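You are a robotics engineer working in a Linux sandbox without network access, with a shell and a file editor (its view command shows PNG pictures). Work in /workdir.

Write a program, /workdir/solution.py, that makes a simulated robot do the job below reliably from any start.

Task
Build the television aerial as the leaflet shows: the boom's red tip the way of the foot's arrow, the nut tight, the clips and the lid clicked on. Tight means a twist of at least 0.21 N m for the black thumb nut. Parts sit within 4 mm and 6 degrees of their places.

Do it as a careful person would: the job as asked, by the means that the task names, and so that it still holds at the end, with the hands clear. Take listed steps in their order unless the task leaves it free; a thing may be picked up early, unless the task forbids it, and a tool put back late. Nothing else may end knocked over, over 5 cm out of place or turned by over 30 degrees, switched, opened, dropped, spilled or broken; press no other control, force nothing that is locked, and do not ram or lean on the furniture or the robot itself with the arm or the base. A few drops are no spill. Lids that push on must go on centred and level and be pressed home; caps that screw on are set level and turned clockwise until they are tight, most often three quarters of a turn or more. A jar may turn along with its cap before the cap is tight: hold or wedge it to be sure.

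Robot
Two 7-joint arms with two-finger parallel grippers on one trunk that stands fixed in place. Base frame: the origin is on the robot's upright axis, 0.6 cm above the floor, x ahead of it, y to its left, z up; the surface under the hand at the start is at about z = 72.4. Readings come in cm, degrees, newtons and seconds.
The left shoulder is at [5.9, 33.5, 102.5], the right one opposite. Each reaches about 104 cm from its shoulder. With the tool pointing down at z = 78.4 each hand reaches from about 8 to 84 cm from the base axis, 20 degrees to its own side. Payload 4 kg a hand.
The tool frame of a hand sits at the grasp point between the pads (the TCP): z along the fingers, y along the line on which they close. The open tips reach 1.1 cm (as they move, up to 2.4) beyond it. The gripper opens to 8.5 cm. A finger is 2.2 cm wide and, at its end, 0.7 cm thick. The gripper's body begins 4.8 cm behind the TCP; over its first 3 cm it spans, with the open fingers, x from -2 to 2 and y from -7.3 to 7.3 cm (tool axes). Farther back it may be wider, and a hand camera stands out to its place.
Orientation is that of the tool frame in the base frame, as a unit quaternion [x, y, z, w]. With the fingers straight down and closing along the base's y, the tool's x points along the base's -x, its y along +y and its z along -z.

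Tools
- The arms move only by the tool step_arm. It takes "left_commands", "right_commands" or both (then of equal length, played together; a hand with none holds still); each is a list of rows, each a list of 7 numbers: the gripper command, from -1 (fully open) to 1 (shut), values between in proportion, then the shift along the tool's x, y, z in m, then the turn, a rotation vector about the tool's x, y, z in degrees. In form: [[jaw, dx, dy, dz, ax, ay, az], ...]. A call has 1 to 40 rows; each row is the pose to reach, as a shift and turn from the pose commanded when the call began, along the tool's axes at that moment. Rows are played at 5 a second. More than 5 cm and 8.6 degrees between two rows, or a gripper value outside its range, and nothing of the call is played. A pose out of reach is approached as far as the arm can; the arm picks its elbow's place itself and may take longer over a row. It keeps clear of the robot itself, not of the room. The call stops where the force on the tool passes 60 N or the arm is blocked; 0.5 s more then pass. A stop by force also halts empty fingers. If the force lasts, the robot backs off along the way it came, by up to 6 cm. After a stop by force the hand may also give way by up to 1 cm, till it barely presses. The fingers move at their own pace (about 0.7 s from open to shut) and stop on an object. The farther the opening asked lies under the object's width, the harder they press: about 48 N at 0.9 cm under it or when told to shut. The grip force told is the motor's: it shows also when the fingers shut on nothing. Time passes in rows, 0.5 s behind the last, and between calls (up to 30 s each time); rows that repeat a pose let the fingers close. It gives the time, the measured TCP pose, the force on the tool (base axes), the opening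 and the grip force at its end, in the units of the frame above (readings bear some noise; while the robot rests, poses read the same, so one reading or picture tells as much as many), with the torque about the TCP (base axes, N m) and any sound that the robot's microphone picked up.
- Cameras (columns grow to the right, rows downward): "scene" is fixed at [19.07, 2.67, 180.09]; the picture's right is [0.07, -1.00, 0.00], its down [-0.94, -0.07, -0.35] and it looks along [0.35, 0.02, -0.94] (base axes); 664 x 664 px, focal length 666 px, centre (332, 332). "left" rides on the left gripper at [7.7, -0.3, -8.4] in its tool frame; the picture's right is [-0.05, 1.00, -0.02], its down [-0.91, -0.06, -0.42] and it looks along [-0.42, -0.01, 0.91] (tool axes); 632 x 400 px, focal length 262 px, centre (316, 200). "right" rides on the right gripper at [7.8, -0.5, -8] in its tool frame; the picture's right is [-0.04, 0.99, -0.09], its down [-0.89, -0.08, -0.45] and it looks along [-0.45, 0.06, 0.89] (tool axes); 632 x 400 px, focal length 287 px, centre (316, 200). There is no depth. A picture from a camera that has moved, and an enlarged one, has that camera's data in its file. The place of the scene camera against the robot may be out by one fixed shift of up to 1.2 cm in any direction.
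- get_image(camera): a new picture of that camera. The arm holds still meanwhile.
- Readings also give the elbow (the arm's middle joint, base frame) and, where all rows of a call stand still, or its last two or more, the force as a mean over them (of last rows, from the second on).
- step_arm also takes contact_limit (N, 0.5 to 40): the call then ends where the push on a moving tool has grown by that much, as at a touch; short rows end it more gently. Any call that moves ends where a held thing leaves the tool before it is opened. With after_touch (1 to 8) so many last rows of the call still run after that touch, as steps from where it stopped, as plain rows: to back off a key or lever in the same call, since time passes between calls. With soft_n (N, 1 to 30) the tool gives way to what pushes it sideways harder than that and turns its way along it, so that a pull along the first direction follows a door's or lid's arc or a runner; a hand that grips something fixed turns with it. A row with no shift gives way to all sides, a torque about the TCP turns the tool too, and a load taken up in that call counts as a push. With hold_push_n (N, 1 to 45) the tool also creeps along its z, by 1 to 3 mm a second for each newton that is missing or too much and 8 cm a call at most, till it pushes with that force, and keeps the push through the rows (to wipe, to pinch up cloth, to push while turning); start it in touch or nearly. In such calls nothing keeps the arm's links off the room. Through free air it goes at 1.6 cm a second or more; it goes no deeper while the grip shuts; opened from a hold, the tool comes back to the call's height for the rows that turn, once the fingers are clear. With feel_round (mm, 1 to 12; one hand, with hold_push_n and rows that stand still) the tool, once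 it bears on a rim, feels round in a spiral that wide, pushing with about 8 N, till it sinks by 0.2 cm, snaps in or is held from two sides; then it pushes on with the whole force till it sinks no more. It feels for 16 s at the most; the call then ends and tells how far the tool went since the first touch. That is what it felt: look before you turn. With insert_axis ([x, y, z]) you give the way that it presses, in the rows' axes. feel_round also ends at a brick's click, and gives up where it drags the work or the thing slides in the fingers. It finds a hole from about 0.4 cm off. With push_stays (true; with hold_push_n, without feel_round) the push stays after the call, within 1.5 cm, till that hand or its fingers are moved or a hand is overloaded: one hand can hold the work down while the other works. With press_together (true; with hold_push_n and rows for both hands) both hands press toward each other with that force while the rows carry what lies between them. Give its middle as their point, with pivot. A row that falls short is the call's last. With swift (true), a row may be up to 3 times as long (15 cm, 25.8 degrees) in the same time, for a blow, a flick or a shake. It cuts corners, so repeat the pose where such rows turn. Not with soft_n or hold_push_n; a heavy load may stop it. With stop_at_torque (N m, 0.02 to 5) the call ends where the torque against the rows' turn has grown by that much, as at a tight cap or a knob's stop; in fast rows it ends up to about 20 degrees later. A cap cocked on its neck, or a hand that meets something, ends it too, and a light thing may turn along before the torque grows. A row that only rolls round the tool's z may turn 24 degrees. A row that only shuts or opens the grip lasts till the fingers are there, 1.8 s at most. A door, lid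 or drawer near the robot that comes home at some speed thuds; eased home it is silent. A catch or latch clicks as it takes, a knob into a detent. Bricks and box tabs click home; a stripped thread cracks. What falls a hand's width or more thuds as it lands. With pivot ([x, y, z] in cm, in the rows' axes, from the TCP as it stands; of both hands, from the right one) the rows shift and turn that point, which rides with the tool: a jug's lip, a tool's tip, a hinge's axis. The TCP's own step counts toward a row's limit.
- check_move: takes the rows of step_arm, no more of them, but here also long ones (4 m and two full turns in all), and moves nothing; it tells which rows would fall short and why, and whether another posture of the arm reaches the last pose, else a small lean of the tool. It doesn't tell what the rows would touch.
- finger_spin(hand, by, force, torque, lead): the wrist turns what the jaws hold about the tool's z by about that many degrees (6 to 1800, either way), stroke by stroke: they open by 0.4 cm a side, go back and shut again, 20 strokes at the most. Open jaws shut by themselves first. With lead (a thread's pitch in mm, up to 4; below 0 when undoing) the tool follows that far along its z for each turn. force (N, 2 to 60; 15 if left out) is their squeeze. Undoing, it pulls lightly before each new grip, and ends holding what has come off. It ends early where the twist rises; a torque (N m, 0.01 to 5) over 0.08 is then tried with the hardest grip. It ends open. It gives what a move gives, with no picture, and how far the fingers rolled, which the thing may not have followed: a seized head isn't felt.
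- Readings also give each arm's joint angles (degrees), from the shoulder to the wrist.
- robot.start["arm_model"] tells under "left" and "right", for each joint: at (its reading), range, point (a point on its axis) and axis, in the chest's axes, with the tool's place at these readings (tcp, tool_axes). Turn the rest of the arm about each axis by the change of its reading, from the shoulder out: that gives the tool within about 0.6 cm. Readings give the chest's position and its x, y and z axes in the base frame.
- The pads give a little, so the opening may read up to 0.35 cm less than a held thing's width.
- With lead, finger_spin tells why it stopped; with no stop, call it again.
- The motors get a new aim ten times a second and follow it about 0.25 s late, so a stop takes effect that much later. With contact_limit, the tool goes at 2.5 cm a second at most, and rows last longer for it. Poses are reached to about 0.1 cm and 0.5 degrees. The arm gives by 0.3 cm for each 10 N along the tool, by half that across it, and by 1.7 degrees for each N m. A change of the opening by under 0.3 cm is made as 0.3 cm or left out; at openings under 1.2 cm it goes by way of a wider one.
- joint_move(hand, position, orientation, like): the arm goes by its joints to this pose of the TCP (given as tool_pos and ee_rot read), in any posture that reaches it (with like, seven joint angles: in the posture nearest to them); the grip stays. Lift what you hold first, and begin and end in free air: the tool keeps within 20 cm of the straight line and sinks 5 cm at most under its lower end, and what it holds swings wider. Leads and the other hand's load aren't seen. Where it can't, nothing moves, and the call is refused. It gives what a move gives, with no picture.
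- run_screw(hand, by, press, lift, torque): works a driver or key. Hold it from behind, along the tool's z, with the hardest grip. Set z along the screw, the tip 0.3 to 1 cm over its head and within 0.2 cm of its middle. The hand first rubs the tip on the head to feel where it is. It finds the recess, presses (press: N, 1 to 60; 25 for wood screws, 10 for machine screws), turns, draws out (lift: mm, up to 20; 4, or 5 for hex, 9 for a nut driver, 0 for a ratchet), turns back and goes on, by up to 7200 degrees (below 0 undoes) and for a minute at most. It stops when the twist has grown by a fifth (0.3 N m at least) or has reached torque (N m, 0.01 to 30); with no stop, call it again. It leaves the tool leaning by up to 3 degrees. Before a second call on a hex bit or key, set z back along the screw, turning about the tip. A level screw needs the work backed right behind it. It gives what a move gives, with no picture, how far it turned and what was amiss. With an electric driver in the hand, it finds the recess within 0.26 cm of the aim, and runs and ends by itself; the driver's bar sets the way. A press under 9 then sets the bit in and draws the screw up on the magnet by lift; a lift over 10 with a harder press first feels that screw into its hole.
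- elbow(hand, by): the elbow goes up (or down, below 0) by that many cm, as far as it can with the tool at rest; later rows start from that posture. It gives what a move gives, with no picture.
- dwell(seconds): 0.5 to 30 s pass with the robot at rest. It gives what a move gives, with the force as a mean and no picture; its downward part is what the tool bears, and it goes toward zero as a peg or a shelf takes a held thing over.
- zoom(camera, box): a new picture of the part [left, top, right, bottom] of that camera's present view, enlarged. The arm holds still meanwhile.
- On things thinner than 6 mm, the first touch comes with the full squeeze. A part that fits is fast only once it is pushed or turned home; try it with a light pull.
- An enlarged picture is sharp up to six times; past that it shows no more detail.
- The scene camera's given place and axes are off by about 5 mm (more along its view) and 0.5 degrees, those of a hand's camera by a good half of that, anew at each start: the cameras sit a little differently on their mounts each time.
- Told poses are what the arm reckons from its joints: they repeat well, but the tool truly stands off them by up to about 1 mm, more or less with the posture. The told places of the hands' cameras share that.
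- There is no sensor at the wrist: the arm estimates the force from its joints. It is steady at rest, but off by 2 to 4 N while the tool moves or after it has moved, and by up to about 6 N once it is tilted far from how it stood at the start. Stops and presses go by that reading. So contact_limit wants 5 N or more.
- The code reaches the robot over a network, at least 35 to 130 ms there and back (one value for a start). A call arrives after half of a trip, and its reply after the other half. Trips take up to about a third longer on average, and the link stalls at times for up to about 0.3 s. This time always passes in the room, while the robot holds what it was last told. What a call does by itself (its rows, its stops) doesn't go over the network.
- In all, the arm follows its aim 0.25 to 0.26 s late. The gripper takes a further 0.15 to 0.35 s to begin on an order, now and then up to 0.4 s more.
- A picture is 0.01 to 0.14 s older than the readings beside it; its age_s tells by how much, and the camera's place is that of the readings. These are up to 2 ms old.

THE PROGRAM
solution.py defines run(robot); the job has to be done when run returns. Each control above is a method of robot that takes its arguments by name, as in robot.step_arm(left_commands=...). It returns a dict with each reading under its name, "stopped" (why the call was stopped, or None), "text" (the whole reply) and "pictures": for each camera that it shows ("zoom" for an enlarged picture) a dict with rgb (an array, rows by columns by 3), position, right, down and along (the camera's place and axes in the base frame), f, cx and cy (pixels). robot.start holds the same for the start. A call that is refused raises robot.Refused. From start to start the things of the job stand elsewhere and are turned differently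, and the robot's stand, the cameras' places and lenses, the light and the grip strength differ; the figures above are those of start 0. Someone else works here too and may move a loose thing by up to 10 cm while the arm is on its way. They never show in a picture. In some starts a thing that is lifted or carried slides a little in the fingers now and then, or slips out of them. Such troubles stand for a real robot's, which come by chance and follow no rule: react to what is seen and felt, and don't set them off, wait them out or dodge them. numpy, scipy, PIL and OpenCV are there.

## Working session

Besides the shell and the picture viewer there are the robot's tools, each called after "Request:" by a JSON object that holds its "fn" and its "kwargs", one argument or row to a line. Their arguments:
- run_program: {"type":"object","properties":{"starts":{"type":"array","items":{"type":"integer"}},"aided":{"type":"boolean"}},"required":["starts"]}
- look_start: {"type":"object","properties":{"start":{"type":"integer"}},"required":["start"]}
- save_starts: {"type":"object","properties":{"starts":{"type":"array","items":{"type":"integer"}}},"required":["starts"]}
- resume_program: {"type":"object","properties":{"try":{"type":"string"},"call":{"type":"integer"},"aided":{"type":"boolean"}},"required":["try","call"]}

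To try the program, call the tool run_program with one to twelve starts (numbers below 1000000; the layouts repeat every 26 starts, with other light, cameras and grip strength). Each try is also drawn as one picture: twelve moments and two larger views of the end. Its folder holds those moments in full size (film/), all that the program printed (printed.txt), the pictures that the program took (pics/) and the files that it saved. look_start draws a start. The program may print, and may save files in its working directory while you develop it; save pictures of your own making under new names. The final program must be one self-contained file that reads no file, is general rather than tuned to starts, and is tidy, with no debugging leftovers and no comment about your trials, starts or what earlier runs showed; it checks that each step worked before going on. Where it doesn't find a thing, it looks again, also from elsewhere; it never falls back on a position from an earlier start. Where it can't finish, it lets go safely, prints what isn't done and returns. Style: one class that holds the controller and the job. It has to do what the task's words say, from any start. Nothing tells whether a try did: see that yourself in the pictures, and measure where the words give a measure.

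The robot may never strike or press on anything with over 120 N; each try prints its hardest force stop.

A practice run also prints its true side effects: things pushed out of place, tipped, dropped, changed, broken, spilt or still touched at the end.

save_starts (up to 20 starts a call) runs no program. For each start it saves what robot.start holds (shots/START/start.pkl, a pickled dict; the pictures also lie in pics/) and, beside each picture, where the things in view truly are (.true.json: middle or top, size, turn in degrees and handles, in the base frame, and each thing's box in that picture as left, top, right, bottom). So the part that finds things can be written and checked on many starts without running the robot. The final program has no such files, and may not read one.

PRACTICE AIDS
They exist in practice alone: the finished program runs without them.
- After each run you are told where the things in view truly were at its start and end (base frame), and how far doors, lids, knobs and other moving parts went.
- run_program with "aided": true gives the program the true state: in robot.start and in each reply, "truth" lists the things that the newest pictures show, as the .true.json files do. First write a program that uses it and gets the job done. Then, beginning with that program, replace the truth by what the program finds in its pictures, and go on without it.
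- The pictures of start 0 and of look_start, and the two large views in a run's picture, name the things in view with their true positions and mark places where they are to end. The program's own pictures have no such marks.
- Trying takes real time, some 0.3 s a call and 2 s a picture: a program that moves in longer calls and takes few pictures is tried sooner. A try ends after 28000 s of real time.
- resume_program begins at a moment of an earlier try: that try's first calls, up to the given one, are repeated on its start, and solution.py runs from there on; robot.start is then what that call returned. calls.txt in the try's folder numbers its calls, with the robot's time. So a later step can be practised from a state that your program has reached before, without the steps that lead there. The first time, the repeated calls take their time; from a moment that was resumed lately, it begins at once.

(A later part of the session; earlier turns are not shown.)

```bash
cd /workdir && sed -n 1,400p src/40_job.py
```

```text
# ---------------------------------------------------------------- the controller and the job

ROUGH_LEVEL = 73.5  # the table's height, give or take 2 cm, till the board is measured
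STAND_OFF = 6.5  # how far short of a grip the hand stops to look
SEEN = 0.58  # the score from which a fit counts
NUT_TORQUE = 0.45
TRIES = 7

# A step of the leaflet: the part, what it goes on, its seat there, and how far above the seat it enters.
Step = namedtuple("Step", "kind base seat entry")
STEPS = [Step("boom", "foot", (0, 0, 5.5), 2.6), Step("nut", "foot", (0, 0, 7.0), 1.1),
         *[Step(kind, "boom", (RIBS[kind][0], 0, 0.45), 1.1) for kind in ("dipole", "reflector")],
         Step("balun", "dipole", (0, 0, 1.93), 1.4), Step("lid", "dipole", (0, 0, 2.85), 0.6),
         *[Step(kind, "boom", (x, 0, 0.45), 1.1) for kind in ("blue", "yellow", "orange") for x in RIBS[kind]]]


class AerialBuilder:
    """Drives the robot through the leaflet's steps. A step that goes wrong raises RuntimeError and is tried again."""

    def __init__(self, robot):
        self.robot, self.last = robot, dict(robot.start)
        self.arms = {hand: arm_of(robot.start, hand) for hand in SIDE_OF}
        self.opening = dict.fromkeys(SIDE_OF, WIDE_OPEN)
        self.mount_error = {hand: np.eye(4) for hand in SIDE_OF}
        self.held = {}
        self.parts, self.reserved, self.mirages = [], [], []
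        self.board = self.site = self.scale = self.room = None
        self.clicks = self.setbacks = 0
        self.aerial_moved = False

    # ------------------------------------------------------------ what is known of the parts

    def part(self, kind):
        return next(part for part in self.parts if part.kind == kind)

    def known(self, *apart_from):
        return [part for part in self.parts if part.known and all(part is not other for other in apart_from)]

    def built(self):
        return [part for part in self.parts if part.built]

    def lose(self, part, how):
        part.known = False
        raise RuntimeError(f"the {part.kind} {how}")

    # ------------------------------------------------------------ readings and moves

    def call(self, name, **arguments):
        """Calls a control of the robot, and keeps track of clicks and of what the hands hold."""
        reply = getattr(self.robot, name)(**arguments)
        self.last.update(reply)
        self.clicks += any(sound in str(reply.get("heard")) for sound in ("snap", "click"))
        for hand, part in list(self.held.items()):
            part.pose = self.pose(hand) @ inv(part.grip)
            if self.width(hand) < 0.25 or "left the tool" in str(reply["stopped"]):
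                self.lose(self.held.pop(hand), "slipped out of the fingers")
        return reply

    def pose(self, hand):
        pose = shift(*self.last[f"{hand}_tool_pos"])
        pose[:3, :3] = Rotation.from_quat(self.last[f"{hand}_ee_rot"]).as_matrix()
        return pose

    def joints(self, hand):
        return np.array(self.last[f"{hand}_joint angles"])

    def width(self, hand):
        return self.last[f"{hand}_width"]

    def push(self, hand):
        return self.last[f"{hand}_contact_force"][2]

    def play(self, hand, rows, **options):
        """Plays rows of shifts (cm) and turns; tells whether the call was stopped."""
        jaw = np.clip(1 - 2 * self.opening[hand] / WIDE_OPEN, -1, 1)
        rows = np.c_[np.full(len(rows), jaw), np.multiply(rows, [0.01] * 3 + [1] * 3)].round(6)
        return bool(self.call("step_arm", **{f"{hand}_commands": rows.tolist()}, **options)["stopped"])

    def follow(self, hand, path, stride=3.0, **options):
        """Moves the tool along the poses; tells whether it was stopped."""
        poses = paced([self.pose(hand), *path], stride)
        for chunk in np.array_split(poses, -(-len(poses) // 21)):
            steps = inv(self.pose(hand)) @ chunk
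            if np.linalg.norm(steps[0, :3, 3]) > 4.9 or np.linalg.norm(turn_of(steps[0])) > 8.4:
                steps = [*paced([np.eye(4), steps[0]], 3.0), *steps[1:]]
            if self.play(hand, [[*step[:3, 3], *turn_of(step)] for step in steps], **options):
                return True
        return False

    def swing(self, hand, angles):
        """Goes to the joint angles, which keeps the elbow up; tells whether it was stopped."""
        path = joint_path(self.arms[hand], self.joints(hand), angles)
        try:
            return bool(self.call("joint_move", hand=hand, position=path[-1][:3, 3].tolist(), like=angles.tolist(),
                                  orientation=Rotation.from_matrix(path[-1][:3, :3]).as_quat().tolist())["stopped"])
        except self.robot.Refused:
            return self.follow(hand, path)

    def feel(self, hand, goal, force=6.0, stride=0.35):
        """Moves gently toward the goal; tells whether it met something."""
        return self.follow(hand, [goal], stride, contact_limit=force)

    def jaws(self, hand, opening):
        if abs(opening - self.opening[hand]) > 0.05:
            self.opening[hand] = opening
            self.play(hand, np.zeros((2, 6)))

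    def back_off(self, hand, way=STAND_OFF):
        self.follow(hand, [self.pose(hand) @ shift(z=-way)], 2.0)

    def lift(self, hand, height):
        self.follow(hand, [shift(z=height) @ self.pose(hand)], 1.2)

    # ------------------------------------------------------------ keeping clear

    def floor(self, sunk=0.0):
        return body(self.room.floor, self.board.pose @ shift(z=-BOARD_THICKNESS - sunk))

    def hand_body(self, hand):
        return body(hand_model(round(self.width(hand), 1)), self.pose(hand))

    def obstacles(self, apart_from):
        return self.known(apart_from) + [self.room]

    def load(self, hand, tool):
        """The hand and what it holds, with the tool at the given pose."""
        bodies = [body(self.hand_body(hand).model, tool)]
        if hand in self.held:
            bodies.append(body(self.held[hand].model, tool @ inv(self.held[hand].grip)))
        return bodies

    def route(self, hand, goal):
        """The lowest free way to the goal, as joint angles; with no room to turn on it, by way of mid-table."""
        arm, start, others = self.arms[hand], self.pose(hand), [self.hand_body(OTHER[hand])]
        if self.room is not None:
            others += self.obstacles(self.held.get(hand)) + [self.board, self.floor()]
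        ends = [(pose, clearance(self.load(hand, pose), others) - 0.3) for pose in (start, goal)]

        def is_free(pose):
            margin = min(1.8, *(room + 0.15 * np.linalg.norm((pose - end)[:2, 3]) for end, room in ends))
            return clearance(self.load(hand, pose), others, margin) >= margin

        first, last, (low, high) = self.joints(hand), elbow_up(arm, goal), sorted((start[2, 3], goal[2, 3]))
        middle = elbow_up(arm, tool_pose((48, 20 * arm.side, low), 0))
        for vias in ([], [np.r_[middle[:6], angles[6]] for angles in (first, last)]):
            for height in (low, *np.arange(high if high < low + 8 else low + 4, ROUGH_LEVEL + 38, 3.0)):
                stops = [first, *(raised(arm, angles, height) for angles in (first, *vias, last)), last]
                legs = [leg for leg in zip(stops, stops[1:]) if np.any(leg[0] != leg[1])]
                if all(is_free(pose) for leg in legs for pose in joint_path(arm, *leg)):
                    return [leg[1] for leg in legs]
        raise RuntimeError(f"no free way for the {hand} hand")

    def travel(self, hand, goal):
        """Takes the hand through free air to the goal."""
        if any(self.swing(hand, angles) for angles in self.route(hand, goal)) or apart(self.pose(hand), goal) > 2.0:
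            raise RuntimeError(f"the {hand} hand was held up on its way")

    def park(self, hand):
        goal = tool_pose((40, 42, 103) if hand == "left" else (62, -29, 104), 0)
        if apart(self.pose(hand), goal) > 3:
            self.travel(hand, goal)

    # ------------------------------------------------------------ looking

    def view(self, hand, picture):
        camera = shift(*picture["position"])
        camera[:3, :3] = Rotation.from_matrix(np.c_[picture["right"], picture["down"], picture["along"]]).as_matrix()
        fingers = body(hand_model(round(self.width(hand), 1), False), self.pose(hand))
        return make_view(picture, hand, camera @ self.mount_error[hand], [fingers, self.hand_body(OTHER[hand])])

    def zoom(self, hand, corner, size):
        return self.call("zoom", camera=hand, box=np.r_[corner, corner + size].astype(int).tolist())["pictures"]["zoom"]

    def sharp_view(self, hand):
        """The camera's whole view, put together from four enlarged quarters."""
        whole = self.call("get_image", camera=hand)["pictures"][hand]["rgb"]
        height, width = whole.shape[0] // 2, whole.shape[1] // 2
        rgb = np.zeros((4 * height, 4 * width, 3), np.float32)
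        for x, y in ((width, height), (0, height), (width, 0), (0, 0)):
            quarter = self.zoom(hand, np.array([x, y]), (width, height))
            gain = whole[y:y + height, x:x + width].mean((0, 1)) / quarter["rgb"].mean((0, 1))
            rgb[2 * y:2 * (y + height), 2 * x:2 * (x + width)] = np.minimum(quarter["rgb"] * gain, 255)
        return self.view(hand, {**quarter, "rgb": rgb})

    def close_views(self, hand, point, span):
        """The camera's view, and an enlarged one that takes in the span round the point."""
        wide = self.view(hand, self.call("get_image", camera=hand)["pictures"][hand])
        whole = np.array(wide.tone.shape[1::-1])
        size = whole * np.clip(span * wide.f / np.linalg.norm(point - wide.eye) / whole[1], 0.2, 0.7)
        corner = np.clip(project(wide, point) - size / 2, 0, whole - size)
        return [wide, self.view(hand, self.zoom(hand, corner, size))]

    def calibrate(self, hand):
        """Finds how the camera really sits on the hand, from the finger pads at three openings."""
        side, pairs = SIDE_OF[hand], []
        self.park(OTHER[hand])
        self.travel(hand, tool_pose((40, 12 * side, ROUGH_LEVEL + 13), -90 * side))
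        for opening in (2.0, 5.0, WIDE_OPEN):
            self.jaws(hand, opening)
            view = self.sharp_view(hand)
            view.screens = []
            pairs.append((pad_model(self.width(hand)), view))
        tool = self.pose(hand)
        found = max((fit(pairs, tool @ shift(z=z), 0.3, 0.3, carry(inv(tool), view.eye)) for z in (0, -0.4, 0.4)),
                    key=lambda found: found.score)
        if found.score > 0.75:
            self.mount_error[hand] = self.mount_error[hand] @ inv(view.camera) @ tool @ inv(found.pose) @ view.camera

    def overlook(self, hand, x, y, yaw=0.0):
        self.park(OTHER[hand])
        self.travel(hand, tool_pose((x, y, ROUGH_LEVEL + 30), yaw, (8 + x / 7, 0)))
        self.jaws(hand, WIDE_OPEN)
        return self.sharp_view(hand)

    def survey(self, offset=0.0):
        """Views of the whole table from above."""
        return [self.overlook(hand, x - offset, y + offset, -4 * offset)
                for hand, inner, outer in (("right", -8, -29), ("left", 14, 36))
                for x, y in ((36, (inner + outer) / 2), (54, inner), (71, inner), (71, outer), (54, outer))]

    def views_over(self, point):
        """Views from above of the table round the point."""
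        x, y = np.clip(point[0] - 6, 32, 66), np.clip(point[1], -22, 40)
        return [self.overlook("left" if y > 3 else "right", x + ahead, y + aside)
                for ahead, aside in ((5, -7), (-3, 0), (5, 8))]

    def take_stock(self):
        """Measures the kit's size, the board and the room round it, and finds the parts."""
        views = self.survey(2.0 * (self.setbacks % 3))
        foot = measure_foot(views, ROUGH_LEVEL)
        if foot is None:
            raise RuntimeError("the foot is nowhere to be seen")
        board = self.board = find_board(views, foot.pose[2, 3])
        depth, length = board.half
        board.model = make_model([box(depth, length, (-BOARD_THICKNESS, 0))], pitch=1.0)
        self.room = find_room(views, board)
        self.room.floor = make_model([box(100, 100, (-20, 0))], pitch=30.0)
        site = board.pose @ shift(-depth - 12.5, 0, -BOARD_THICKNESS) @ turn(z=90)
        self.site = site @ shift((3.0 - site[1, 3]) / site[1, 0])
        self.scale = round(foot.scale, 3)
        boom = search(views, "boom", self.scale, board)
        if boom is not None:
            sized = fit([(part_model("boom", self.scale), view) for view in views], boom.pose, 0.2, 0.2, stretch=0.01)
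            self.scale = round(self.scale * (1 + 2 * sized.growth) / 3, 3)
        self.parts = [SimpleNamespace(kind=kind, model=part_model(kind, self.scale), pose=None, known=False,
                                      hunted=False, built=False, clicks=np.inf, presses=0)
                      for kind in PATCHES for _ in RIBS.get(kind, [0])]
        self.part("foot").pose, self.part("foot").known = foot.pose, True
        for part in self.parts[1:]:
            self.find(part, views)

    def find(self, part, views, **options):
        """Seeks a part in wide views; tells whether it was found."""
        found = search(views, part.kind, self.scale, self.board, self.known(), mirages=self.mirages, **options)
        if found is not None:
            part.pose, part.known = found.pose, True
        return part.known

    def hunt(self, part):
        """Looks for a missing part, however it lies: from above where it was last, then all over the table."""
        near, part.pose, part.hunted = None if part.pose is None else part.pose[:3, 3], None, True
        looks = [partial(self.views_over, near)] * (near is not None) + [partial(self.survey, 4.0), self.survey]
        heights = [0.0] + [7.0 * self.scale] * self.part("boom").built
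        for look in looks:
            views = look()
            if any(self.find(part, views, near=near, tumbled=True, height=height) for height in heights):
                return
        self.mirages = []
        raise RuntimeError(f"the {part.kind} is nowhere to be seen")

    def move_aerial(self, motion):
        for part in self.built():
            part.pose = motion @ part.pose

    def hunt_aerial(self):
        """Finds what is built so far after it has been moved."""
        base = self.part("boom" if self.part("boom").built else "foot")
        found = search(self.views_over(base.pose[:3, 3]), base.kind, self.scale, self.board,
                       height=base.pose[2, 3] - self.site[2, 3])
        if found is not None:
            self.move_aerial(found.pose @ inv(base.pose))
        self.aerial_moved = False

    def refit(self, part, views, slack=0.25, angle=3.0, least=SEEN):
        """Corrects a part's pose; tells whether the views show it there."""
        others = [other for other in self.known(part) if apart(other.pose, part.pose) < 25]
        pairs = [(part.model, screened(view, others)) for view in views]
        found = fit(pairs, part.pose, slack, tilt_doubt(part.kind, angle), middle_of(part.model))
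        seen = found.count >= 40 and found.score > least
        if seen:
            part.pose = found.pose
        return seen

    def refit_held(self, hand, views, sideways=0.05):
        """Measures how the held part sits between the pads now."""
        part, tool = self.held[hand], self.pose(hand)
        pinch = carry(part.grip, (0, 0, tip_reach(part.width) - 0.6))
        roll = 4.0 if part.width < 1 else 0.5
        found = max((fit([(part.model, view) for view in views], part.pose, (slack, sideways, slack),
                         (roll, 12 * slack, 10 * sideways), pinch, axes=tool[:3, :3]) for slack in (0.15, 0.6)),
                    key=lambda found: round(found.score, 2))
        if found.score < SEEN:
            raise RuntimeError(f"the {part.kind} has shifted in the fingers")
        part.pose, part.grip = found.pose, inv(found.pose) @ tool

    def refit_aerial(self, views, point):
        """Corrects the pose of all that is built so far, which may have slid on the mat."""
        frame, loose = shift(*point), self.known(*self.built())
        pairs = [(joined(self.built(), frame), screened(view, loose)) for view in views]
        found = fit(pairs, frame, (0.35, 0.35, 0.08), (0.1, 0.1, 1.5))
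        if found.score < SEEN - 0.03 * self.setbacks:
            self.aerial_moved = True
            raise RuntimeError("the aerial has been moved")
        self.move_aerial(found.pose @ inv(frame))

    def inspect(self, hand, part):
        """Checks from close by that a loose part is where it was, and corrects its neighbours' poses too."""
        self.jaws(hand, WIDE_OPEN)
        span = min(np.ptp(part.model.points, axis=0).max() + 3, 14)
        views = self.close_views(hand, carry(part.pose, middle_of(part.model)), span)
        hunted, part.hunted = part.hunted, False
        if not self.refit(part, views, least=0.45 if hunted else SEEN):
            self.mirages += [body(part.model, part.pose)] * hunted
            self.lose(part, "isn't where it was")
        for other in self.known(part):
            if not other.built and clearance([other], [part], 5) < 5:
                self.refit(other, views[:1], 0.15, 2.0)

    # ------------------------------------------------------------ taking and putting down

    def room_for(self, part, pose, grip, opening):
        """How clear of everything the hand stays on its way in to a grip on the part at the pose."""
        sunk = self.board.pose[2, 3] - carry(pose, part.model.points)[:, 2].min()
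        ground = [self.floor(np.clip(sunk - BOARD_THICKNESS, 0, MAT_THICKNESS)),
                  body(self.board.model, self.board.pose @ shift(z=-np.clip(sunk, 0, 0.3) * (sunk < 0.4)))]
        hands = [body(hand_model(round(opening, 1)), pose @ grip @ shift(z=-back)) for back in (0, 1.5, 4)]
        if clearance(hands[:1], ground, 0.15) < 0.15 or clearance(hands[:1], [body(part.model, pose)], 0.1) < 0.1:
            return -1.0
        return clearance(hands, self.obstacles(part), 1.0)

    def plan_grip(self, part, onward=None, suits=None):
        """The best grip on a loose part as (hand, index, opening), or None.

        onward(hand) gives each grip's cost for what is to follow; suits(hand, grip, width) has the last word.
        """
        ways, options = grips(part.kind, self.scale), []
        for hand, arm in self.arms.items():
            costs = ways.costs + effort(arm, part.pose @ ways.poses, 42.0 if self.setbacks < 2 else 58.0)
            costs += onward(hand) if onward else 0.0
            options += [(costs[index], hand, index) for index in np.flatnonzero(costs < np.inf)]
        best, least = None, np.inf
        for cost, hand, index in sorted(options):
            if cost >= least:
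                break
            for play, toll in ((1.5, 0.0), (0.9, 0.6)):
                grip, width = ways.poses[index], ways.widths[index]
                room = self.room_for(part, part.pose, grip, width + play)
                total = cost + toll + 4 * (1 - room) ** 2
                if room > 0.1 and total < least and (suits is None or suits(hand, grip, width) is not None):
                    best, least = (hand, index, width + play), total
        return best

    def close_on(self, hand, part, index, opening):
        """Goes in from the stand-off, shuts the fingers and checks what they have."""
        ways = grips(part.kind, self.scale)
        goal, width = part.pose @ ways.poses[index], ways.widths[index]
        self.jaws(hand, opening)
        self.follow(hand, [goal @ shift(z=-2.8)], 1.5)
        if self.feel(hand, goal, 6.0, 0.45):
            self.back_off(hand, 0.3)
        if apart(self.pose(hand), goal) > 0.55:
            raise RuntimeError(f"the fingers met something over the {part.kind}")
        self.jaws(hand, 0.0)
        if not max(width - 0.4, 0.3) < self.width(hand) < width + 0.3:
            self.jaws(hand, opening)
            raise RuntimeError(f"the fingers missed the {part.kind}")
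        off = inv(goal) @ self.pose(hand)
        part.grip, part.width = ways.poses[index] @ shift(off[0, 3], 0, off[2, 3]), width

    def take(self, part, plan):
        """Looks closely at a loose part and grips it as plan() says; gives the hand."""
        for _ in range(4):
            choice = plan()
            if choice is None:
                raise RuntimeError(f"no way to grip the {part.kind}")
            hand, index, opening = choice
            grip = grips(part.kind, self.scale).poses[index]
            self.park(OTHER[hand])
            self.travel(hand, part.pose @ grip @ shift(z=-STAND_OFF))
            self.inspect(hand, part)
            if self.room_for(part, part.pose, grip, opening) > 0.05:
                self.close_on(hand, part, index, opening)
                self.held[hand] = part
                return hand
        raise RuntimeError(f"no room for the fingers at the {part.kind}")

    def pick_up(self, part, plan):
        """Takes a part and lifts it, unless something holds it down; gives the hand."""
        hand = self.take(part, plan)
        start = self.pose(hand)
```

```bash
cd /workdir && sed -n 401,800p src/40_job.py
```

```text
        if self.feel(hand, shift(z=4.0) @ start, 10.0, 0.5):
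            self.follow(hand, [start], 0.5)
            self.let_go(hand)
            raise RuntimeError(f"the {part.kind} is caught")
        return hand

    def let_go(self, hand, play=1.2):
        part = self.held.pop(hand)
        self.jaws(hand, max(self.width(hand), part.width) + play)
        self.back_off(hand)

    def set_down(self, hand):
        """Puts the held part down at a free place."""
        self.park(OTHER[hand])
        goal = self.free_place(hand) @ self.held[hand].grip
        self.travel(hand, shift(z=2.5) @ goal)
        self.feel(hand, shift(z=-0.15) @ goal)
        self.let_go(hand)

    def free_place(self, hand):
        """A pose for the held part on the board or the mat, clear of the others and easy to reach."""
        part, arm, (depth, length) = self.held[hand], self.arms[hand], self.board.half
        hanging = tool_pose(np.zeros(3), yaw_and_lean(self.pose(hand))[0]) @ inv(part.grip)
        flat = placed(inv(self.board.pose) @ levelled(hanging), np.zeros(3))
        flat = shift(z=-carry(flat, part.model.points)[:, 2].min()) @ flat
        yaws = [0, *(np.arange(0, 360, 45) - heading(flat[:3, 1]))]
        spots = np.array([shift(x, y, -BOARD_THICKNESS * (x < -depth)) @ turn(z=yaw) @ flat for yaw in yaws
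                          for x in np.arange(2.5 - depth - MAT_DEPTH, depth, 2.5) for y in np.arange(-36, 37, 3)])
        poses = self.board.pose @ spots
        costs = (effort(arm, poses @ part.grip) + np.linalg.norm((poses - part.pose)[:, :3, 3], axis=1) / 25
                 + np.linalg.norm((poses - part.pose)[:, :3, 1], axis=1) / 2)
        others = self.obstacles(part) + self.reserved + [self.building_room(11)] * (part.kind != "boom")
        for margin in (3.5, 1.5):
            for index in feasible(costs):
                x, y, _ = carry(spots[index], part.model.points).T
                on_mat = 1 - depth - MAT_DEPTH < x.min() and x.max() < -depth - 2.5
                if (np.abs(y).max() < length - 1 and (on_mat or np.abs(x).max() < depth - 0.5)
                        and clearance([body(part.model, poses[index])], others, margin) >= margin
                        and self.room_for(part, shift(z=0.8) @ poses[index], part.grip, part.width + 1.5) > 0.8):
                    return poses[index]
        raise RuntimeError(f"no free place for the {part.kind}")

    def building_room(self, half_width):
        return body(make_model([box(23, half_width, (0, 12))], scale=self.scale, pitch=1.0), self.site)

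    def move_aside(self, part, depth=0):
        self.uncover(part, depth)
        self.set_down(self.pick_up(part, partial(self.plan_grip, part)))

    def uncover(self, part, depth=0):
        """Moves away what lies over a part, and then its nearest neighbours till the fingers have room."""
        loose = self.known(part, self.part("foot"), *self.built())
        rising = [body(part.model, shift(z=z) @ part.pose) for z in np.arange(0.6, 3.1, 0.4)]
        for other in sorted(loose, key=lambda other: clearance(rising, [other], 4)):
            room = clearance(rising, [other], 4)
            if depth < 2 and (room < -0.25 or room < 4 and self.plan_grip(part) is None):
                self.move_aside(other, depth + 1)

    # ------------------------------------------------------------ bringing a part to its seat

    def seat_of(self, step):
        return self.part(step.base).pose @ shift(*np.multiply(step.seat, self.scale))

    def seat_effort(self, kind, seat, hand, grip):
        return np.array([effort(self.arms[hand], seat @ same @ grip, 3.0 if kind == "nut" else 33.0)
                         for same in alike(kind)])

    def seat_for(self, part, seat, hand, grip, width):
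        """Of the ways round in which a part fits its seat, the best for this grip, or None."""
        for index in feasible(self.seat_effort(part.kind, seat, hand, grip)):
            pose = seat @ alike(part.kind)[index]
            if self.room_for(part, pose @ shift(z=0.4 if part.kind == "balun" else 0.1), grip, width + 0.7) > 0.05:
                return pose
        return None

    def meeting_for(self, part, seat, giver, grip, width):
        """Where and by which grip the other hand can take the part over to seat it: (pose, index), or None."""
        taker, ways = OTHER[giver], grips(part.kind, self.scale)
        points, offers = [carry(self.site, (-3, -17, height)) for height in (11, 14, 17, 21, 25)], []
        for index in np.flatnonzero((ways.widths > 1.2) & (ways.poses[:, 2, 2] < -0.999)):
            poses = meetings(grip, ways.poses[index], SIDE_OF[giver], points)
            costs = (effort(self.arms[giver], poses @ grip, 105) + poses[:, 2, 3] / 3
                     + effort(self.arms[taker], poses @ ways.poses[index], 105) + 3 * ways.costs[index])
            offers.append((costs.min(), index, poses[feasible(costs)]))
        giving = [body(hand_model(round(width + play, 1)), grip) for play in (0, 1.8)]
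        for _, index, poses in sorted(offers, key=lambda offer: offer[0]):
            taking = [body(hand_model(round(min(ways.widths[index] + play, WIDE_OPEN), 1)),
                           ways.poses[index] @ shift(z=-back))
                      for play, back in ((0, 0), (1.6, 0), (1.6, 2), (WIDE_OPEN, STAND_OFF))]
            if (clearance(taking, giving, 0.2) >= 0.2
                    and self.seat_for(part, seat, taker, ways.poses[index], ways.widths[index]) is not None):
                for pose in poses:
                    group = [body(one.model, pose @ one.pose) for one in giving + taking] + [body(part.model, pose)]
                    if clearance(group, self.obstacles(part) + [self.board, self.floor()], 2.0) >= 2.0:
                        return pose, index
        return None

    def plan_fetch(self, part, seat):
        """A grip with which a part can be seated, or be handed over if it doesn't lie upright."""
        ways = grips(part.kind, self.scale)
        if tilt(part.pose) > 45:
            at_clip = np.abs((ways.poses @ [0, 0, 1.8, 1])[:, 1]) < 3.9 * self.scale * (part.kind in ROD_LENGTH)
            return self.plan_grip(part, lambda hand: np.where(at_clip, np.inf, 1 - SIDE_OF[hand] * ways.poses[:, 2, 1]),
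                                  partial(self.meeting_for, part, seat))
        return self.plan_grip(part, lambda hand: self.seat_effort(part.kind, seat, hand, ways.poses).min(0),
                              partial(self.seat_for, part, seat))

    def hand_over(self, giver, seat):
        """The other hand takes the held part from its top; gives that hand."""
        part, taker = self.held[giver], OTHER[giver]
        meeting, ways = self.meeting_for(part, seat, giver, part.grip, part.width), grips(part.kind, self.scale)
        if meeting is None:
            raise RuntimeError(f"the {part.kind} can't be handed over as it is held")
        pose, index = meeting
        self.travel(giver, pose @ part.grip)
        self.jaws(taker, WIDE_OPEN)
        self.travel(taker, part.pose @ ways.poses[index] @ shift(z=-STAND_OFF))
        self.refit_held(giver, self.close_views(taker, carry(part.pose, middle_of(part.model)), 10), 0.2)
        self.close_on(taker, part, index, ways.widths[index] + 1.6)
        self.held[taker] = self.held.pop(giver)
        self.jaws(giver, self.width(giver) + 1.8)
        self.back_off(giver)
        self.park(giver)
        return taker

    def fetch(self, kind, seat):
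        """Gets a part of this kind into a hand that can seat it; gives the hand."""
        spare = [part for part in self.parts if part.kind == kind and not part.built]
        if not any(part.known for part in spare):
            self.hunt(spare[0])
        spare = sorted((part for part in spare if part.known), key=lambda part: apart(part.pose, seat))
        part = next((part for part in spare if self.plan_fetch(part, seat)), spare[0])
        self.uncover(part)
        if self.plan_fetch(part, seat) is None:
            self.move_aside(part)
        hand = self.pick_up(part, partial(self.plan_fetch, part, seat))
        return self.hand_over(hand, seat) if tilt(part.pose) > 45 else hand

    def look_at_seat(self, hand, step):
        """Fresh views of the step's seat, with which the aerial's pose is corrected."""
        point = carry(self.seat_of(step), (0, 0, step.entry + 1))
        views = self.close_views(hand, point, 9)
        if hand in self.held:
            self.refit_held(hand, views)
        self.refit_aerial(views, point)
        self.refit(self.part(step.base), views, 0.08, 0.7)
        return views

    def aim(self, hand, step):
        """The tool's pose with the held part in its seat."""
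        part, seat = self.held[hand], self.seat_of(step)
        pose = min((seat @ same for same in alike(part.kind)), key=lambda pose: np.abs(pose - part.pose).sum())
        if apart(part.pose, seat) > 8 or tilt(inv(pose) @ part.pose) > (3 if part.kind == "nut" else 12):
            pose = self.seat_for(part, seat, hand, part.grip, part.width)
        if pose is None:
            raise RuntimeError(f"the {part.kind} can't be seated as it is held")
        return pose @ part.grip

    def lower_into(self, hand, step):
        """Lowers the held part into its seat, by eye and then by feel."""
        entry, proud = step.entry * self.scale, {"nut": 0.85, "balun": 0.75, "boom": 0.3}.get(step.kind, 0.35)
        for attempt in range(4):
            self.travel(hand, shift(z=entry + 1.8) @ self.aim(hand, step))
            self.look_at_seat(hand, step)
            goal = self.aim(hand, step)
            self.follow(hand, [shift(z=entry + 0.6) @ goal], 1.5)
            self.feel(hand, shift(z=-0.35) @ goal, 7.0, 0.2)
            left = self.pose(hand)[2, 3] - goal[2, 3]
            if left > proud and attempt and step.kind in ("boom", "nut"):
                self.play(hand, np.zeros((5, 6)), hold_push_n=9, feel_round=3)
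                left = self.pose(hand)[2, 3] - goal[2, 3]
            if left < proud or self.clicks > self.held[hand].clicks:
                return
            self.lift(hand, entry + 1.8 - left)
        raise RuntimeError(f"the {step.kind} doesn't go into its seat")

    def seat(self, hand, step):
        """Seats the held part. If it slips out just over the seat, that is where it is looked for first."""
        part = self.held[hand]
        part.clicks, part.presses = self.clicks, 0
        try:
            self.lower_into(hand, step)
        finally:
            if not part.known and apart(part.pose, self.seat_of(step)) < 5:
                part.pose, part.known = self.seat_of(step) @ shift(z=0.3), True

    def sits(self, part, step, proud=0.9):
        off, angle = misfit(part.kind, part.pose, self.seat_of(step))
        return np.linalg.norm(off[:2]) < 0.4 and abs(off[2]) < proud and angle < 6

    def check_seated(self, hand, part, step, proud):
        self.jaws(hand, WIDE_OPEN)
        views = self.look_at_seat(hand, step)
        part.pose = self.seat_of(step)
        if not self.refit(part, views, 0.2, 3.0):
            self.lose(part, "isn't in its seat")
        if not self.sits(part, step, proud):
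            raise RuntimeError(f"the {part.kind} doesn't sit right")

    # ------------------------------------------------------------ making parts fast

    def over_boom(self, hand, x, z, yaws=(90, -90), lean=0.0):
        """The easiest tool pose over the boom with the shut fingertips at x and z."""
        spot = self.part("boom").pose @ shift(x * self.scale, 0, z * self.scale) @ turn(y=lean)
        tools = np.array([spot @ turn(z=yaw) @ turn(x=180) @ shift(z=-tip_reach(0)) for yaw in yaws])
        return tools[effort(self.arms[hand], tools).argmin()]

    def top_of(self, part):
        """Where a seated part's top is along the boom and above it, and the hand on that side."""
        boom = self.part("boom").pose
        x, _, z = carry(inv(boom) @ part.pose, (0, 0, PRESS_HEIGHT.get(part.kind, 2.98) * self.scale)) / self.scale
        return x, z, "left" if x * boom[1, 0] > 0 else "right"

    def touch(self, hand, tool):
        """Sets the shut fingertips down at the pose; gives the force that was read in free air."""
        self.jaws(hand, 0.0)
        self.travel(hand, tool @ shift(z=-2.5))
        self.follow(hand, [tool @ shift(z=-1.0)], 1.5)
        free = self.push(hand)
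        self.feel(hand, tool @ shift(z=0.5), 6.0, 0.2)
        return free

    def bear_on(self, hand, free, force, clicks=np.inf):
        """Pushes down, step by step, up to the force or till there have been more clicks than these."""
        for _ in range(12):
            lacking = force - (self.push(hand) - free)
            if lacking < 2 or self.clicks > clicks:
                break
            self.follow(hand, [shift(z=-min(0.4, lacking / 30)) @ self.pose(hand)], 0.2)

    def press(self, part):
        """Presses a seated part till it clicks, the other hand keeping the aerial from tipping; gives the hand."""
        x, z, hand = self.top_of(part)
        helper, far_out = OTHER[hand], abs(x) > 10
        part.presses += 1
        self.park(helper)
        if far_out:
            rest = self.top_of(self.part("lid"))[:2] if x > 0 else (11.0, 1.5)
            self.bear_on(helper, self.touch(helper, self.over_boom(helper, *rest)), 14.0)
        self.bear_on(hand, self.touch(hand, self.over_boom(hand, x, z)), 42.0 + 5 * part.presses, part.clicks)
        self.back_off(hand, STAND_OFF + 1)
        if far_out:
            self.back_off(helper)
        return hand

    def tighten(self, hand):
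        """Runs the held nut down the stud while the other hand holds the boom; tells whether it got tight."""
        nut, helper = self.held.pop(hand), OTHER[hand]
        end = SIDE_OF[helper] * np.sign(self.part("boom").pose[1, 0])
        hold = self.over_boom(helper, 17.0 * end, 0.1, [90 - 90 * end], 25 * end)
        self.jaws(helper, 4.0)
        self.travel(helper, hold @ shift(z=-4))
        self.feel(helper, hold)
        self.jaws(helper, 0.0)
        stops = 0
        for _ in range(7):
            reason = str(self.call("finger_spin", hand=hand, by=1800, lead=1.0, torque=NUT_TORQUE)["stopped"])
            self.opening[hand] = self.width(hand)
            stops = stops + 1 if "torque asked for" in reason else 0
            if stops == 2 or "nothing" in reason:
                break
        self.jaws(hand, nut.width + 1.6)
        self.jaws(helper, 4.0)
        self.back_off(helper)
        self.back_off(hand)
        return stops > 0

    # ------------------------------------------------------------ the steps

    def place_foot(self):
        """Draws the heavy foot to the middle of the mat, where both hands reach all of the aerial."""
        foot, ways = self.part("foot"), grips("foot", self.scale)
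        if not foot.known:
            self.hunt(foot)
        along, across, height = carry(inv(self.site), foot.pose[:3, 3])
        share = min(1.0, 9.0 / max(abs(across), 1.0))
        turned = self.site @ shift(along * share, across * share, height)
        drawn = placed(foot.pose, turned[:3, 3])
        self.reserved = [body(foot.model, pose) for u in np.linspace(0.1, 1, 10) for pose in (
            foot.pose + u * (drawn - foot.pose), turned @ turn(z=180 * u), turned + u * (self.site - turned))]
        in_way = [part for part in self.known(foot)
                  if clearance([part], self.reserved) < min(0.8, clearance([part], [foot]) - 0.2)
                  or part.kind != "boom" and clearance([part], [self.building_room(8)]) < 0]
        for part in sorted(in_way, key=lambda part: part.pose[0, 3]):
            self.move_aside(part)
        hand = self.take(foot, partial(self.plan_grip, foot, lambda hand: effort(self.arms[hand], self.site @ ways.poses)))
        self.lift(hand, 1.0)
        stops = [self.pose(hand), drawn @ foot.grip, turned @ foot.grip, shift(z=height) @ self.site @ foot.grip]
        self.follow(hand, [pose for a, b in zip(stops, stops[1:]) for pose in sweep(self.arms[hand], a, b)], 1.2)
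        self.feel(hand, shift(z=-1.0) @ self.site @ foot.grip, 8.0, 0.25)
        self.let_go(hand)
        foot.pose = self.site
        self.inspect(hand, foot)
        off, angle = misfit("foot", foot.pose, self.site)
        if np.linalg.norm(off) > 2 or angle > 8:
            raise RuntimeError("the foot isn't where it was set down")
        foot.built, self.reserved = True, []

    def bring(self, step):
        """Gets a hand to the step's seat with the part in it, whether that is there already or not."""
        seat = self.seat_of(step)
        for part in self.known(*self.built()):
            if part.kind == step.kind and part.presses < 2 and self.sits(part, step):
                part.clicks = min(part.clicks, self.clicks)
                if part.kind == "nut":
                    return self.take(part, partial(self.plan_fetch, part, seat)), part
                x, z, hand = self.top_of(part)
                self.park(OTHER[hand])
                self.travel(hand, self.over_boom(hand, x, z + STAND_OFF))
                return hand, part
        hand = self.fetch(step.kind, seat)
        self.seat(hand, step)
        return hand, self.held[hand]

    def install(self, step):
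        """Does one step of the leaflet, or what is left of it, and checks it."""
        hand, part = self.bring(step)
        if part.kind == "nut":
            fast = self.tighten(hand)
        else:
            if hand in self.held:
                self.let_go(hand, 0.7)
            if part.kind not in ("boom", "balun") and self.clicks == part.clicks:
                self.check_seated(hand, part, step, 0.7)
                hand = self.press(part)
            fast = part.kind in ("boom", "balun") or self.clicks > part.clicks
        self.check_seated(hand, part, step, 0.4)
        if not fast:
            raise RuntimeError(f"the {part.kind} isn't fast")
        part.built = True

    def free_hands(self):
        """Draws empty hands back and puts down what is held."""
        for hand in sorted(SIDE_OF, key=lambda hand: hand in self.held):
            if hand not in self.held:
                if self.pose(hand)[2, 3] < ROUGH_LEVEL + 27:
                    if self.width(hand) > self.opening[hand] + 0.3:
                        self.jaws(hand, self.width(hand) + 1.0)
                    self.back_off(hand, 5.0)
            elif self.held[hand].kind == "foot":
                self.feel(hand, shift(z=-3.0) @ self.pose(hand), 8.0)
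                self.let_go(hand)
            else:
                self.lift(hand, 3.0)
                self.set_down(hand)

    def recover(self):
        """Frees the hands after a setback, and looks for whatever has fallen or been moved."""
        self.free_hands()
        if self.aerial_moved:
            self.hunt_aerial()
        for part in self.parts:
            if not part.known and part.pose is not None:
                self.hunt(part)

    def persist(self, action, *arguments):
        """Tries an action till it works; tells whether it did."""
        for self.setbacks in range(TRIES):
            try:
                if self.setbacks:
                    self.recover()
                action(*arguments)
                return True
            except Exception as setback:
                print(f"setback: {setback}")
        return False

    def leave(self, hand):
        """Lays down what the hand may still hold, right where it is, and takes the hand away."""
        if hand in self.held:
            self.feel(hand, shift(z=-30.0) @ self.pose(hand), 6.0, 0.5)
            self.let_go(hand)
        self.park(hand)

    def build(self):
        """Goes through the job in the leaflet's order, and stops at a step that can't be done."""
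        jobs = [*[(self.calibrate, hand) for hand in SIDE_OF], (self.take_stock,), (self.place_foot,),
                *[(self.install, step) for step in STEPS]]
        if all(self.persist(*job) for job in jobs):
            print("the aerial is built")
        else:
            print("not done:", ", ".join(step.kind for step in STEPS[max(len(self.built()) - 1, 0):]))
            with suppress(Exception):
                self.free_hands()
        for hand in SIDE_OF:
            with suppress(Exception):
                self.leave(hand)


def run(robot):
    AerialBuilder(robot).build()
```

```bash
cd /workdir && cat exp/dev.py ed.py exp/rl.py; cat exp/dry.py
```

```text
# ======================================================================== DEV ONLY
import pickle, time, traceback, os, sys
np.set_printoptions(precision=2, suppress=True, linewidth=170)
KIND = {'aerial foot': 'foot', 'aerial boom': 'boom', 'green balun board': 'balun', 'black thumb nut': 'nut',
        'long reflector rod': 'reflector', 'folded dipole loop': 'dipole', 'grey dipole lid': 'lid',
        'blue director rod': 'blue', 'yellow director rod': 'yellow', 'orange director rod': 'orange'}
RESUME = None
STOP_AFTER = 99
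_print = print
_log = []
_me = []
def log(*a):
    if not _log: _log.append(open('log.txt', 'w'))
    b = _me[0]
    _print('%4d %6.1f' % (b.n, b.last['time']), ' ' * b.depth + ' '.join(str(x) for x in a), file=_log[0], flush=True)
def print(*a):
    log('PRINT', *a); _print('[%d]' % _me[0].n, *a)
def brief(x):
    if isinstance(x, np.ndarray) and x.shape == (4, 4):
        if x[2, 2] < -0.2:
            y, l = yaw_and_lean(x); return 'T(%.2f %.2f %.2f y%.0f l%.0f,%.0f)' % (*x[:3, 3], y, *l)
        return 'P(%.2f %.2f %.2f y%.1f t%.1f)' % (*x[:3, 3], wrap(heading(x[:3, 1]) - 90), tilt(x))
    if isinstance(x, Step): return '%s@%g' % (x.kind, x.seat[0])
    if isinstance(x, SimpleNamespace): return (getattr(x, 'kind', '') + brief(x.pose)) if hasattr(x, 'pose') else 'view'
    if isinstance(x, (list, tuple)): return '[' + ' '.join(brief(y) for y in x[:4]) + ('..' if len(x) > 4 else '') + ']'
    if isinstance(x, (float, np.floating)): return '%.2f' % x
    if callable(x): return 'f'
    return str(x)
_fit = fit
_fits = []
def fit(pairs, pose, *a, **k):
    r = _fit(pairs, pose, *a, **k); _fits.append((pairs, pose, a, k, r)); del _fits[:-6]; return r
def slim(v):
    d = {k: x for k, x in vars(v).items() if k not in ('tone', 'coarse')}; return d
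class Spy:
    def __init__(s, robot): s.r = robot; s.start = robot.start; s.Refused = robot.Refused
    def __getattr__(s, name):
        def f(**k):
            try: r = getattr(s.r, name)(**k)
            except s.Refused as e: log('REFUSED', name, e); raise
            _me[0].note(name, k, r); return r
        return f
class Dev(AerialBuilder):
    def __init__(s, robot):
        s.n = 0; s.depth = 0; s.nv = 0; s.truth = robot.start.get('truth'); _me.append(s); s.t0 = time.time()
        super().__init__(Spy(robot))
    def call(s, name, **k):
        s.n += 1
        return super().call(name, **k)
    def note(s, name, k, r):
        s.last.update(r)
        if r.get('truth'): s.truth = r['truth']
        if name not in ('get_image', 'zoom'):
            for h in SIDE_OF:
                if k.get('hand') == h or h + '_commands' in k or name == 'dwell' and h == getattr(s, 'lasthand', None):
                    s.lasthand = h; l = s.last
                    extra = [x for x in r['text'].split('\n') if not x.startswith(('left', 'right', 'chest', 'time', 'stopped', 'stops so'))]
                    log('.', name[:5], h[0], len(k.get(h + '_commands', [])), {a: b for a, b in k.items() if 'comm' not in a and a != 'hand' and name != 'joint_move'} or '',
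                        brief(s.pose(h)), 'F', l[h + '_contact_force'], 'Tz', l[h + '_torque'][2], 'w', l[h + '_width'], 'g', l[h + '_grasp_force'],
                        'J', [round(j) for j in l[h + '_joint angles']], 'tw%.0f' % posture(s.arms[h], s.pose(h)).twist,
                        'E', [round(j) for j in l[h + '_elbow']], 'STOP ' + r['stopped'].replace('stopped in ', '').replace('the force on the tool changed by as much as was asked', 'touch').split('; the commanded')[0] if r['stopped'] else '', extra or '')
        return r
    def view(s, hand, picture):
        v = super().view(hand, picture); s.nv += 1; v.id = s.n; v.tool = s.pose(hand); v.truth = s.truth; v.width = s.width(hand)
        os.makedirs('v', exist_ok=True)
        pickle.dump({**slim(v), 'png': cv2.imencode('.png', np.rint(picture['rgb']).astype('u1'))[1]}, open('v/%d.pkl' % s.n, 'wb'))
        return v
    def err(s, thing):
        if not s.truth: return ''
        m = thing.model; c = carry(thing.pose, (m.points.min(0) + m.points.max(0)) / 2)
        T = [t for t in s.truth if KIND.get(t['name']) == thing.kind]
        if not T: return 'no truth'
        t = min(T, key=lambda t: np.linalg.norm(t['centre'] - c))
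        return 'ERR %s yaw %.1f/%s tilt %.1f/%s z %s' % (c - t['centre'], wrap(heading(thing.pose[:3, 1]) - 90), t['yaw'], tilt(thing.pose), t['tilt'], t['foot_top_z'])
    def keep(s, tag, k=1):
        os.makedirs('f', exist_ok=True)
        F = [([(m, v.id, v.screens) for m, v in p], pose, a, kw, r) for p, pose, a, kw, r in _fits[-k:]]
        pickle.dump(F, open('f/%d_%s.pkl' % (s.n, tag), 'wb'))
        return ' '.join('sc %.2f n%d mv %s %.1f' % (r.score, r.count, r.pose[:3, 3] - pose[:3, 3], np.linalg.norm(turn_of(inv(pose) @ r.pose))) for _, pose, _, _, r in F)
    def refit(s, thing, views, *a, **k):
        r = super().refit(thing, views, *a, **k); log('refit', brief(thing), r, s.keep(thing.kind), s.err(thing)); return r
    def refit_held(s, hand, *a):
        t = s.held[hand]
        try: return super().refit_held(hand, *a)
        finally: log('refit_held', brief(t), s.keep('held', 2), s.err(t))
    def refit_aerial(s, *a, **k):
        try: return super().refit_aerial(*a, **k)
        finally: log('refit_aerial', s.keep('aerial'), [s.err(t) for t in s.built()][:2][-1:])
    def find(s, part, views, **k):
        t = time.process_time(); r = super().find(part, views, **k)
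        log('find', part.kind, [v.id for v in views], k, *([brief(part), s.err(part)] if r else ['NONE']), 'cpu %.0f' % (time.process_time() - t)); return r
    def checkpoint(s, tag):
        os.makedirs('c', exist_ok=True)
        pickle.dump({k: v for k, v in vars(s).items() if k not in ('robot', 'last', 'depth', 't0')}, open('c/%d.pkl' % s.n, 'wb')); log('CHECKPOINT', tag)
    def persist(s, action, *a):
        s.stage = getattr(s, 'stage', -1) + 1
        if s.stage < s.skip: return True
        if s.stage > STOP_AFTER: raise SystemExit
        s.checkpoint(s.stage); return super().persist(action, *a)
    skip = 0
def traced(name):
    inner = getattr(Dev, name)
    def f(s, *a, **k):
        log('>', name, *map(brief, a)); s.depth += 1; t = time.process_time()
        try: r = inner(s, *a, **k)
        except Exception as e:
            if not hasattr(e, 'seen'):
                e.seen = 1; log('RAISE', e); s.checkpoint('err')
                if not isinstance(e, RuntimeError): log(traceback.format_exc()); _print('BUG', repr(e))
            raise
        finally: s.depth -= 1
        if r is not None and name not in ('survey',): log('<', name, brief(r), 'cpu %.1f' % (time.process_time() - t))
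        return r
    setattr(Dev, name, f)
for _n in vars(AerialBuilder):
    if _n not in ('__init__ call pose width push play follow jaws floor hand_body obstacles load lifted view zoom sharp_view add of_kind missing '
                  'refit refit_held refit_aerial room_for building_room seat_effort seat_for meetings seat_of persist close_views forget '
                  'joints over_boom back_off lift park built part known lose swing route find move_aerial meeting_for sits top_of feel aim').split() and callable(getattr(AerialBuilder, _n)) and not _n.startswith('__'):
        traced(_n)
def run(robot):
    b = Dev(robot)
    if RESUME:
        vars(b).update(pickle.load(open(RESUME, 'rb'))); b.skip = b.stage; b.stage = -1
        b.truth = robot.start.get('truth')
    try: b.build()
    except SystemExit: pass
    except Exception: log(traceback.format_exc()); _print(traceback.format_exc()[-250:])
    b.checkpoint('end')
    _print('end: stage', getattr(b, 'stage', -1), 'calls', b.n, 't', b.last['time'], 'cpu %.0f' % time.process_time())
"""tiny edit helper: rep(file, old, new)"""
import glob
def rep(old,new,f=None):
    fs=[f] if f else [g for g in sorted(glob.glob('/workdir/src/*.py')) if old in open(g).read()]
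    assert len(fs)==1,(fs,old[:80])
    s=open(fs[0]).read(); assert s.count(old)==1,(s.count(old),old[:80]); open(fs[0],'w').write(s.replace(old,new))
def setdef(new,after=None):
    """replace the def (function or method) of the same name, or insert after the def named `after`"""
    import re
    new=new.strip('\n')+'\n'
    m=re.search(r'^( *)def (\w+)\(',new,re.M); ind,name=m.groups()
    pat=re.compile(r'^(?:'+ind+r'@.*\n)*'+ind+r'def '+(after or name)+r'\(.*\n(?:(?:'+ind+r' .*)?\n)*?(?=\n*(?:'+(' {0,%d}'%len(ind))+r'\S|\Z))',re.M)
    for g in sorted(glob.glob('/workdir/src/*.py')):
        s=open(g).read(); k=pat.search(s)
        if k:
            s=s[:k.end()]+('\n' if ind else '\n\n')+new+s[k.end():] if after else s[:k.start()]+new+s[k.end():]
            open(g,'w').write(s); return
    raise KeyError(after or name)
def deldef(name,ind='    '):
    import re
    pat=re.compile(r'^(?:'+ind+r'@.*\n)*'+ind+r'def '+name+r'\(.*\n(?:(?:'+ind+r' .*)?\n)*',re.M)
    for g in sorted(glob.glob('/workdir/src/*.py')):
        s=open(g).read(); k=pat.search(s)
        if k: open(g,'w').write(s[:k.start()]+s[k.end():]); return
    raise KeyError(name)
"""helpers to look at what a dev run kept"""
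from lib import *
import os
def lv(run,i):
    d=pickle.load(open(f'/workdir/runs/{run}/v/{i}.pkl','rb')); rgb=cv2.imdecode(d.pop('png'),1)
    v=make_view(dict(rgb=rgb,f=d['f'],cx=d['centre'][0]+.5,cy=d['centre'][1]+.5),d['hand'],d['camera'],d['screens'])
    for k in ('id','tool','truth','width'): setattr(v,k,d[k])
    v.rgb=rgb; return v
def lf(run,name):
    out=[]
    for p,pose,a,kw,r in pickle.load(open(f'/workdir/runs/{run}/f/{name}.pkl','rb')):
        pairs=[]
        for m,i,sc in p: v=lv(run,i); v.screens=sc; pairs.append((m,v))
        out.append(SimpleNamespace(pairs=pairs,pose=pose,a=a,kw=kw,r=r))
    return out
def lc(run,n): return SimpleNamespace(**pickle.load(open(f'/workdir/runs/{run}/c/{n}.pkl','rb')))
def vids(run): return sorted(int(f[:-4]) for f in os.listdir(f'/workdir/runs/{run}/v'))
if __name__=='__main__':
    ims=[]
    for arg in sys.argv[1:]:
        run,name=arg.split(':'); run=run.replace('_','_start')
        if name.isdigit(): ims.append(cv2.resize(lv(run,name).rgb,(632,400),interpolation=cv2.INTER_AREA)); continue
        f=lf(run,name)[-1]
        for m,v in f.pairs: ims.append(cv2.resize(draw(v,[(m,f.r.pose)]),(632,400),interpolation=cv2.INTER_AREA))
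    save(ims,2)
"""dry run of the planner on a fake robot"""
from lib import *
import os; os.makedirs('/workdir/tmp/dry',exist_ok=True)
exec(compile(open('/workdir/exp/dev.py').read(),'dev','exec'))
class Fake:
    class Refused(Exception): pass
    def __init__(s,last): s.start=dict(last); s.l=s.start; s.t=0
    def step_arm(s,left_commands=None,right_commands=None,**k):
        h='left' if left_commands else 'right'; rows=np.array(left_commands or right_commands); b=s.b
        prev=np.eye(4)
        for r in rows:
            P=shift(*r[1:4]*100)@turn(*r[4:]); a=turn_of(inv(prev)@P)
            assert apart(P,prev)<=5 and np.linalg.norm(a)<=(24 if np.abs(a[:2]).max()<1e-4 else 8.6),(apart(P,prev),a)
            prev=P
            st=posture(b.arms[h],b.pose(h)@P)
            if abs(st.twist)>172 or st.reach>73 or st.reach<25 or st.bend>116: log('LIMIT',st); s.lim=getattr(s,'lim',0)+1
        assert len(rows)<=40
        P=b.pose(h)@P; l=dict(b.last); l[h+'_tool_pos']=list(P[:3,3]); l[h+'_ee_rot']=list(Rotation.from_matrix(P[:3,:3]).as_quat())
        w=(1-rows[-1,0])/2*8.5; l[h+'_width']=round(max(w,b.held[h].width if h in b.held else getattr(b,'gw',0)),2)
        l[h+'_joint angles']=list(joint_angles(b.arms[h],P,l[h+'_joint angles']))
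        s.t+=len(rows)/5+.7; l.update(time=s.t,text='',stopped=None); return l
    def joint_move(s,hand,position,orientation,like):
        l=dict(s.b.last); s.t+=.8+np.abs(np.subtract(like,l[hand+'_joint angles'])).max()/20
        assert np.abs(like).max()<175 and 2<like[3]<145 and abs(like[5])<117,like
        l.update({hand+'_tool_pos':position,hand+'_ee_rot':orientation,hand+'_joint angles':like},time=s.t,text='',stopped=None); return l
    def finger_spin(s,**k): s.t+=100; return dict(s.b.last,stopped='torque asked for')
    def dwell(s,seconds): s.t+=seconds; return dict(s.b.last)
class Dry(Dev):
    def close_views(s,*a,**k): return []
    def refit(s,*a,**k): return True
    def refit_held(s,*a,**k): return True
    def refit_aerial(s,*a,**k): return True
    def checkpoint(s,t): pass
    def close_on(s,h,t,i,*a):
        s.gw=grips(t.kind,s.scale).widths[i]
        try: return super().close_on(h,t,i,*a)
        finally: s.gw=0
    def bear_on(s,*a,**k): s.clicks+=1
def setup(s):
    os.makedirs(f'/workdir/tmp/dry/{s}',exist_ok=True); os.chdir(f'/workdir/tmp/dry/{s}'); _log.clear(); _me.clear()
    st=pickle.load(open(f'/workdir/tmp/st{s}.pkl','rb')); r=Fake(st['last']); b=Dry(r); r.b=b
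    vars(b).update({k:v for k,v in st.items() if k in('board','site','scale','room')}); b.truth=None; b.skip=3
    b.parts=[SimpleNamespace(**vars(t),known=True,hunted=False,clicks=np.inf,presses=0) for t in st['things']]
    return r,b
for s in map(int,sys.argv[1:] if __name__=='__main__' else []):
    r,b=setup(s)
    t=time.time()
    try: b.build()
    except Exception: _print(traceback.format_exc()[-900:])
    _print(s,'stage',b.stage,'calls',b.n,'t %.0f cpu %.0f'%(r.t,time.time()-t),'lim',getattr(r,'lim',0),flush=True)
```

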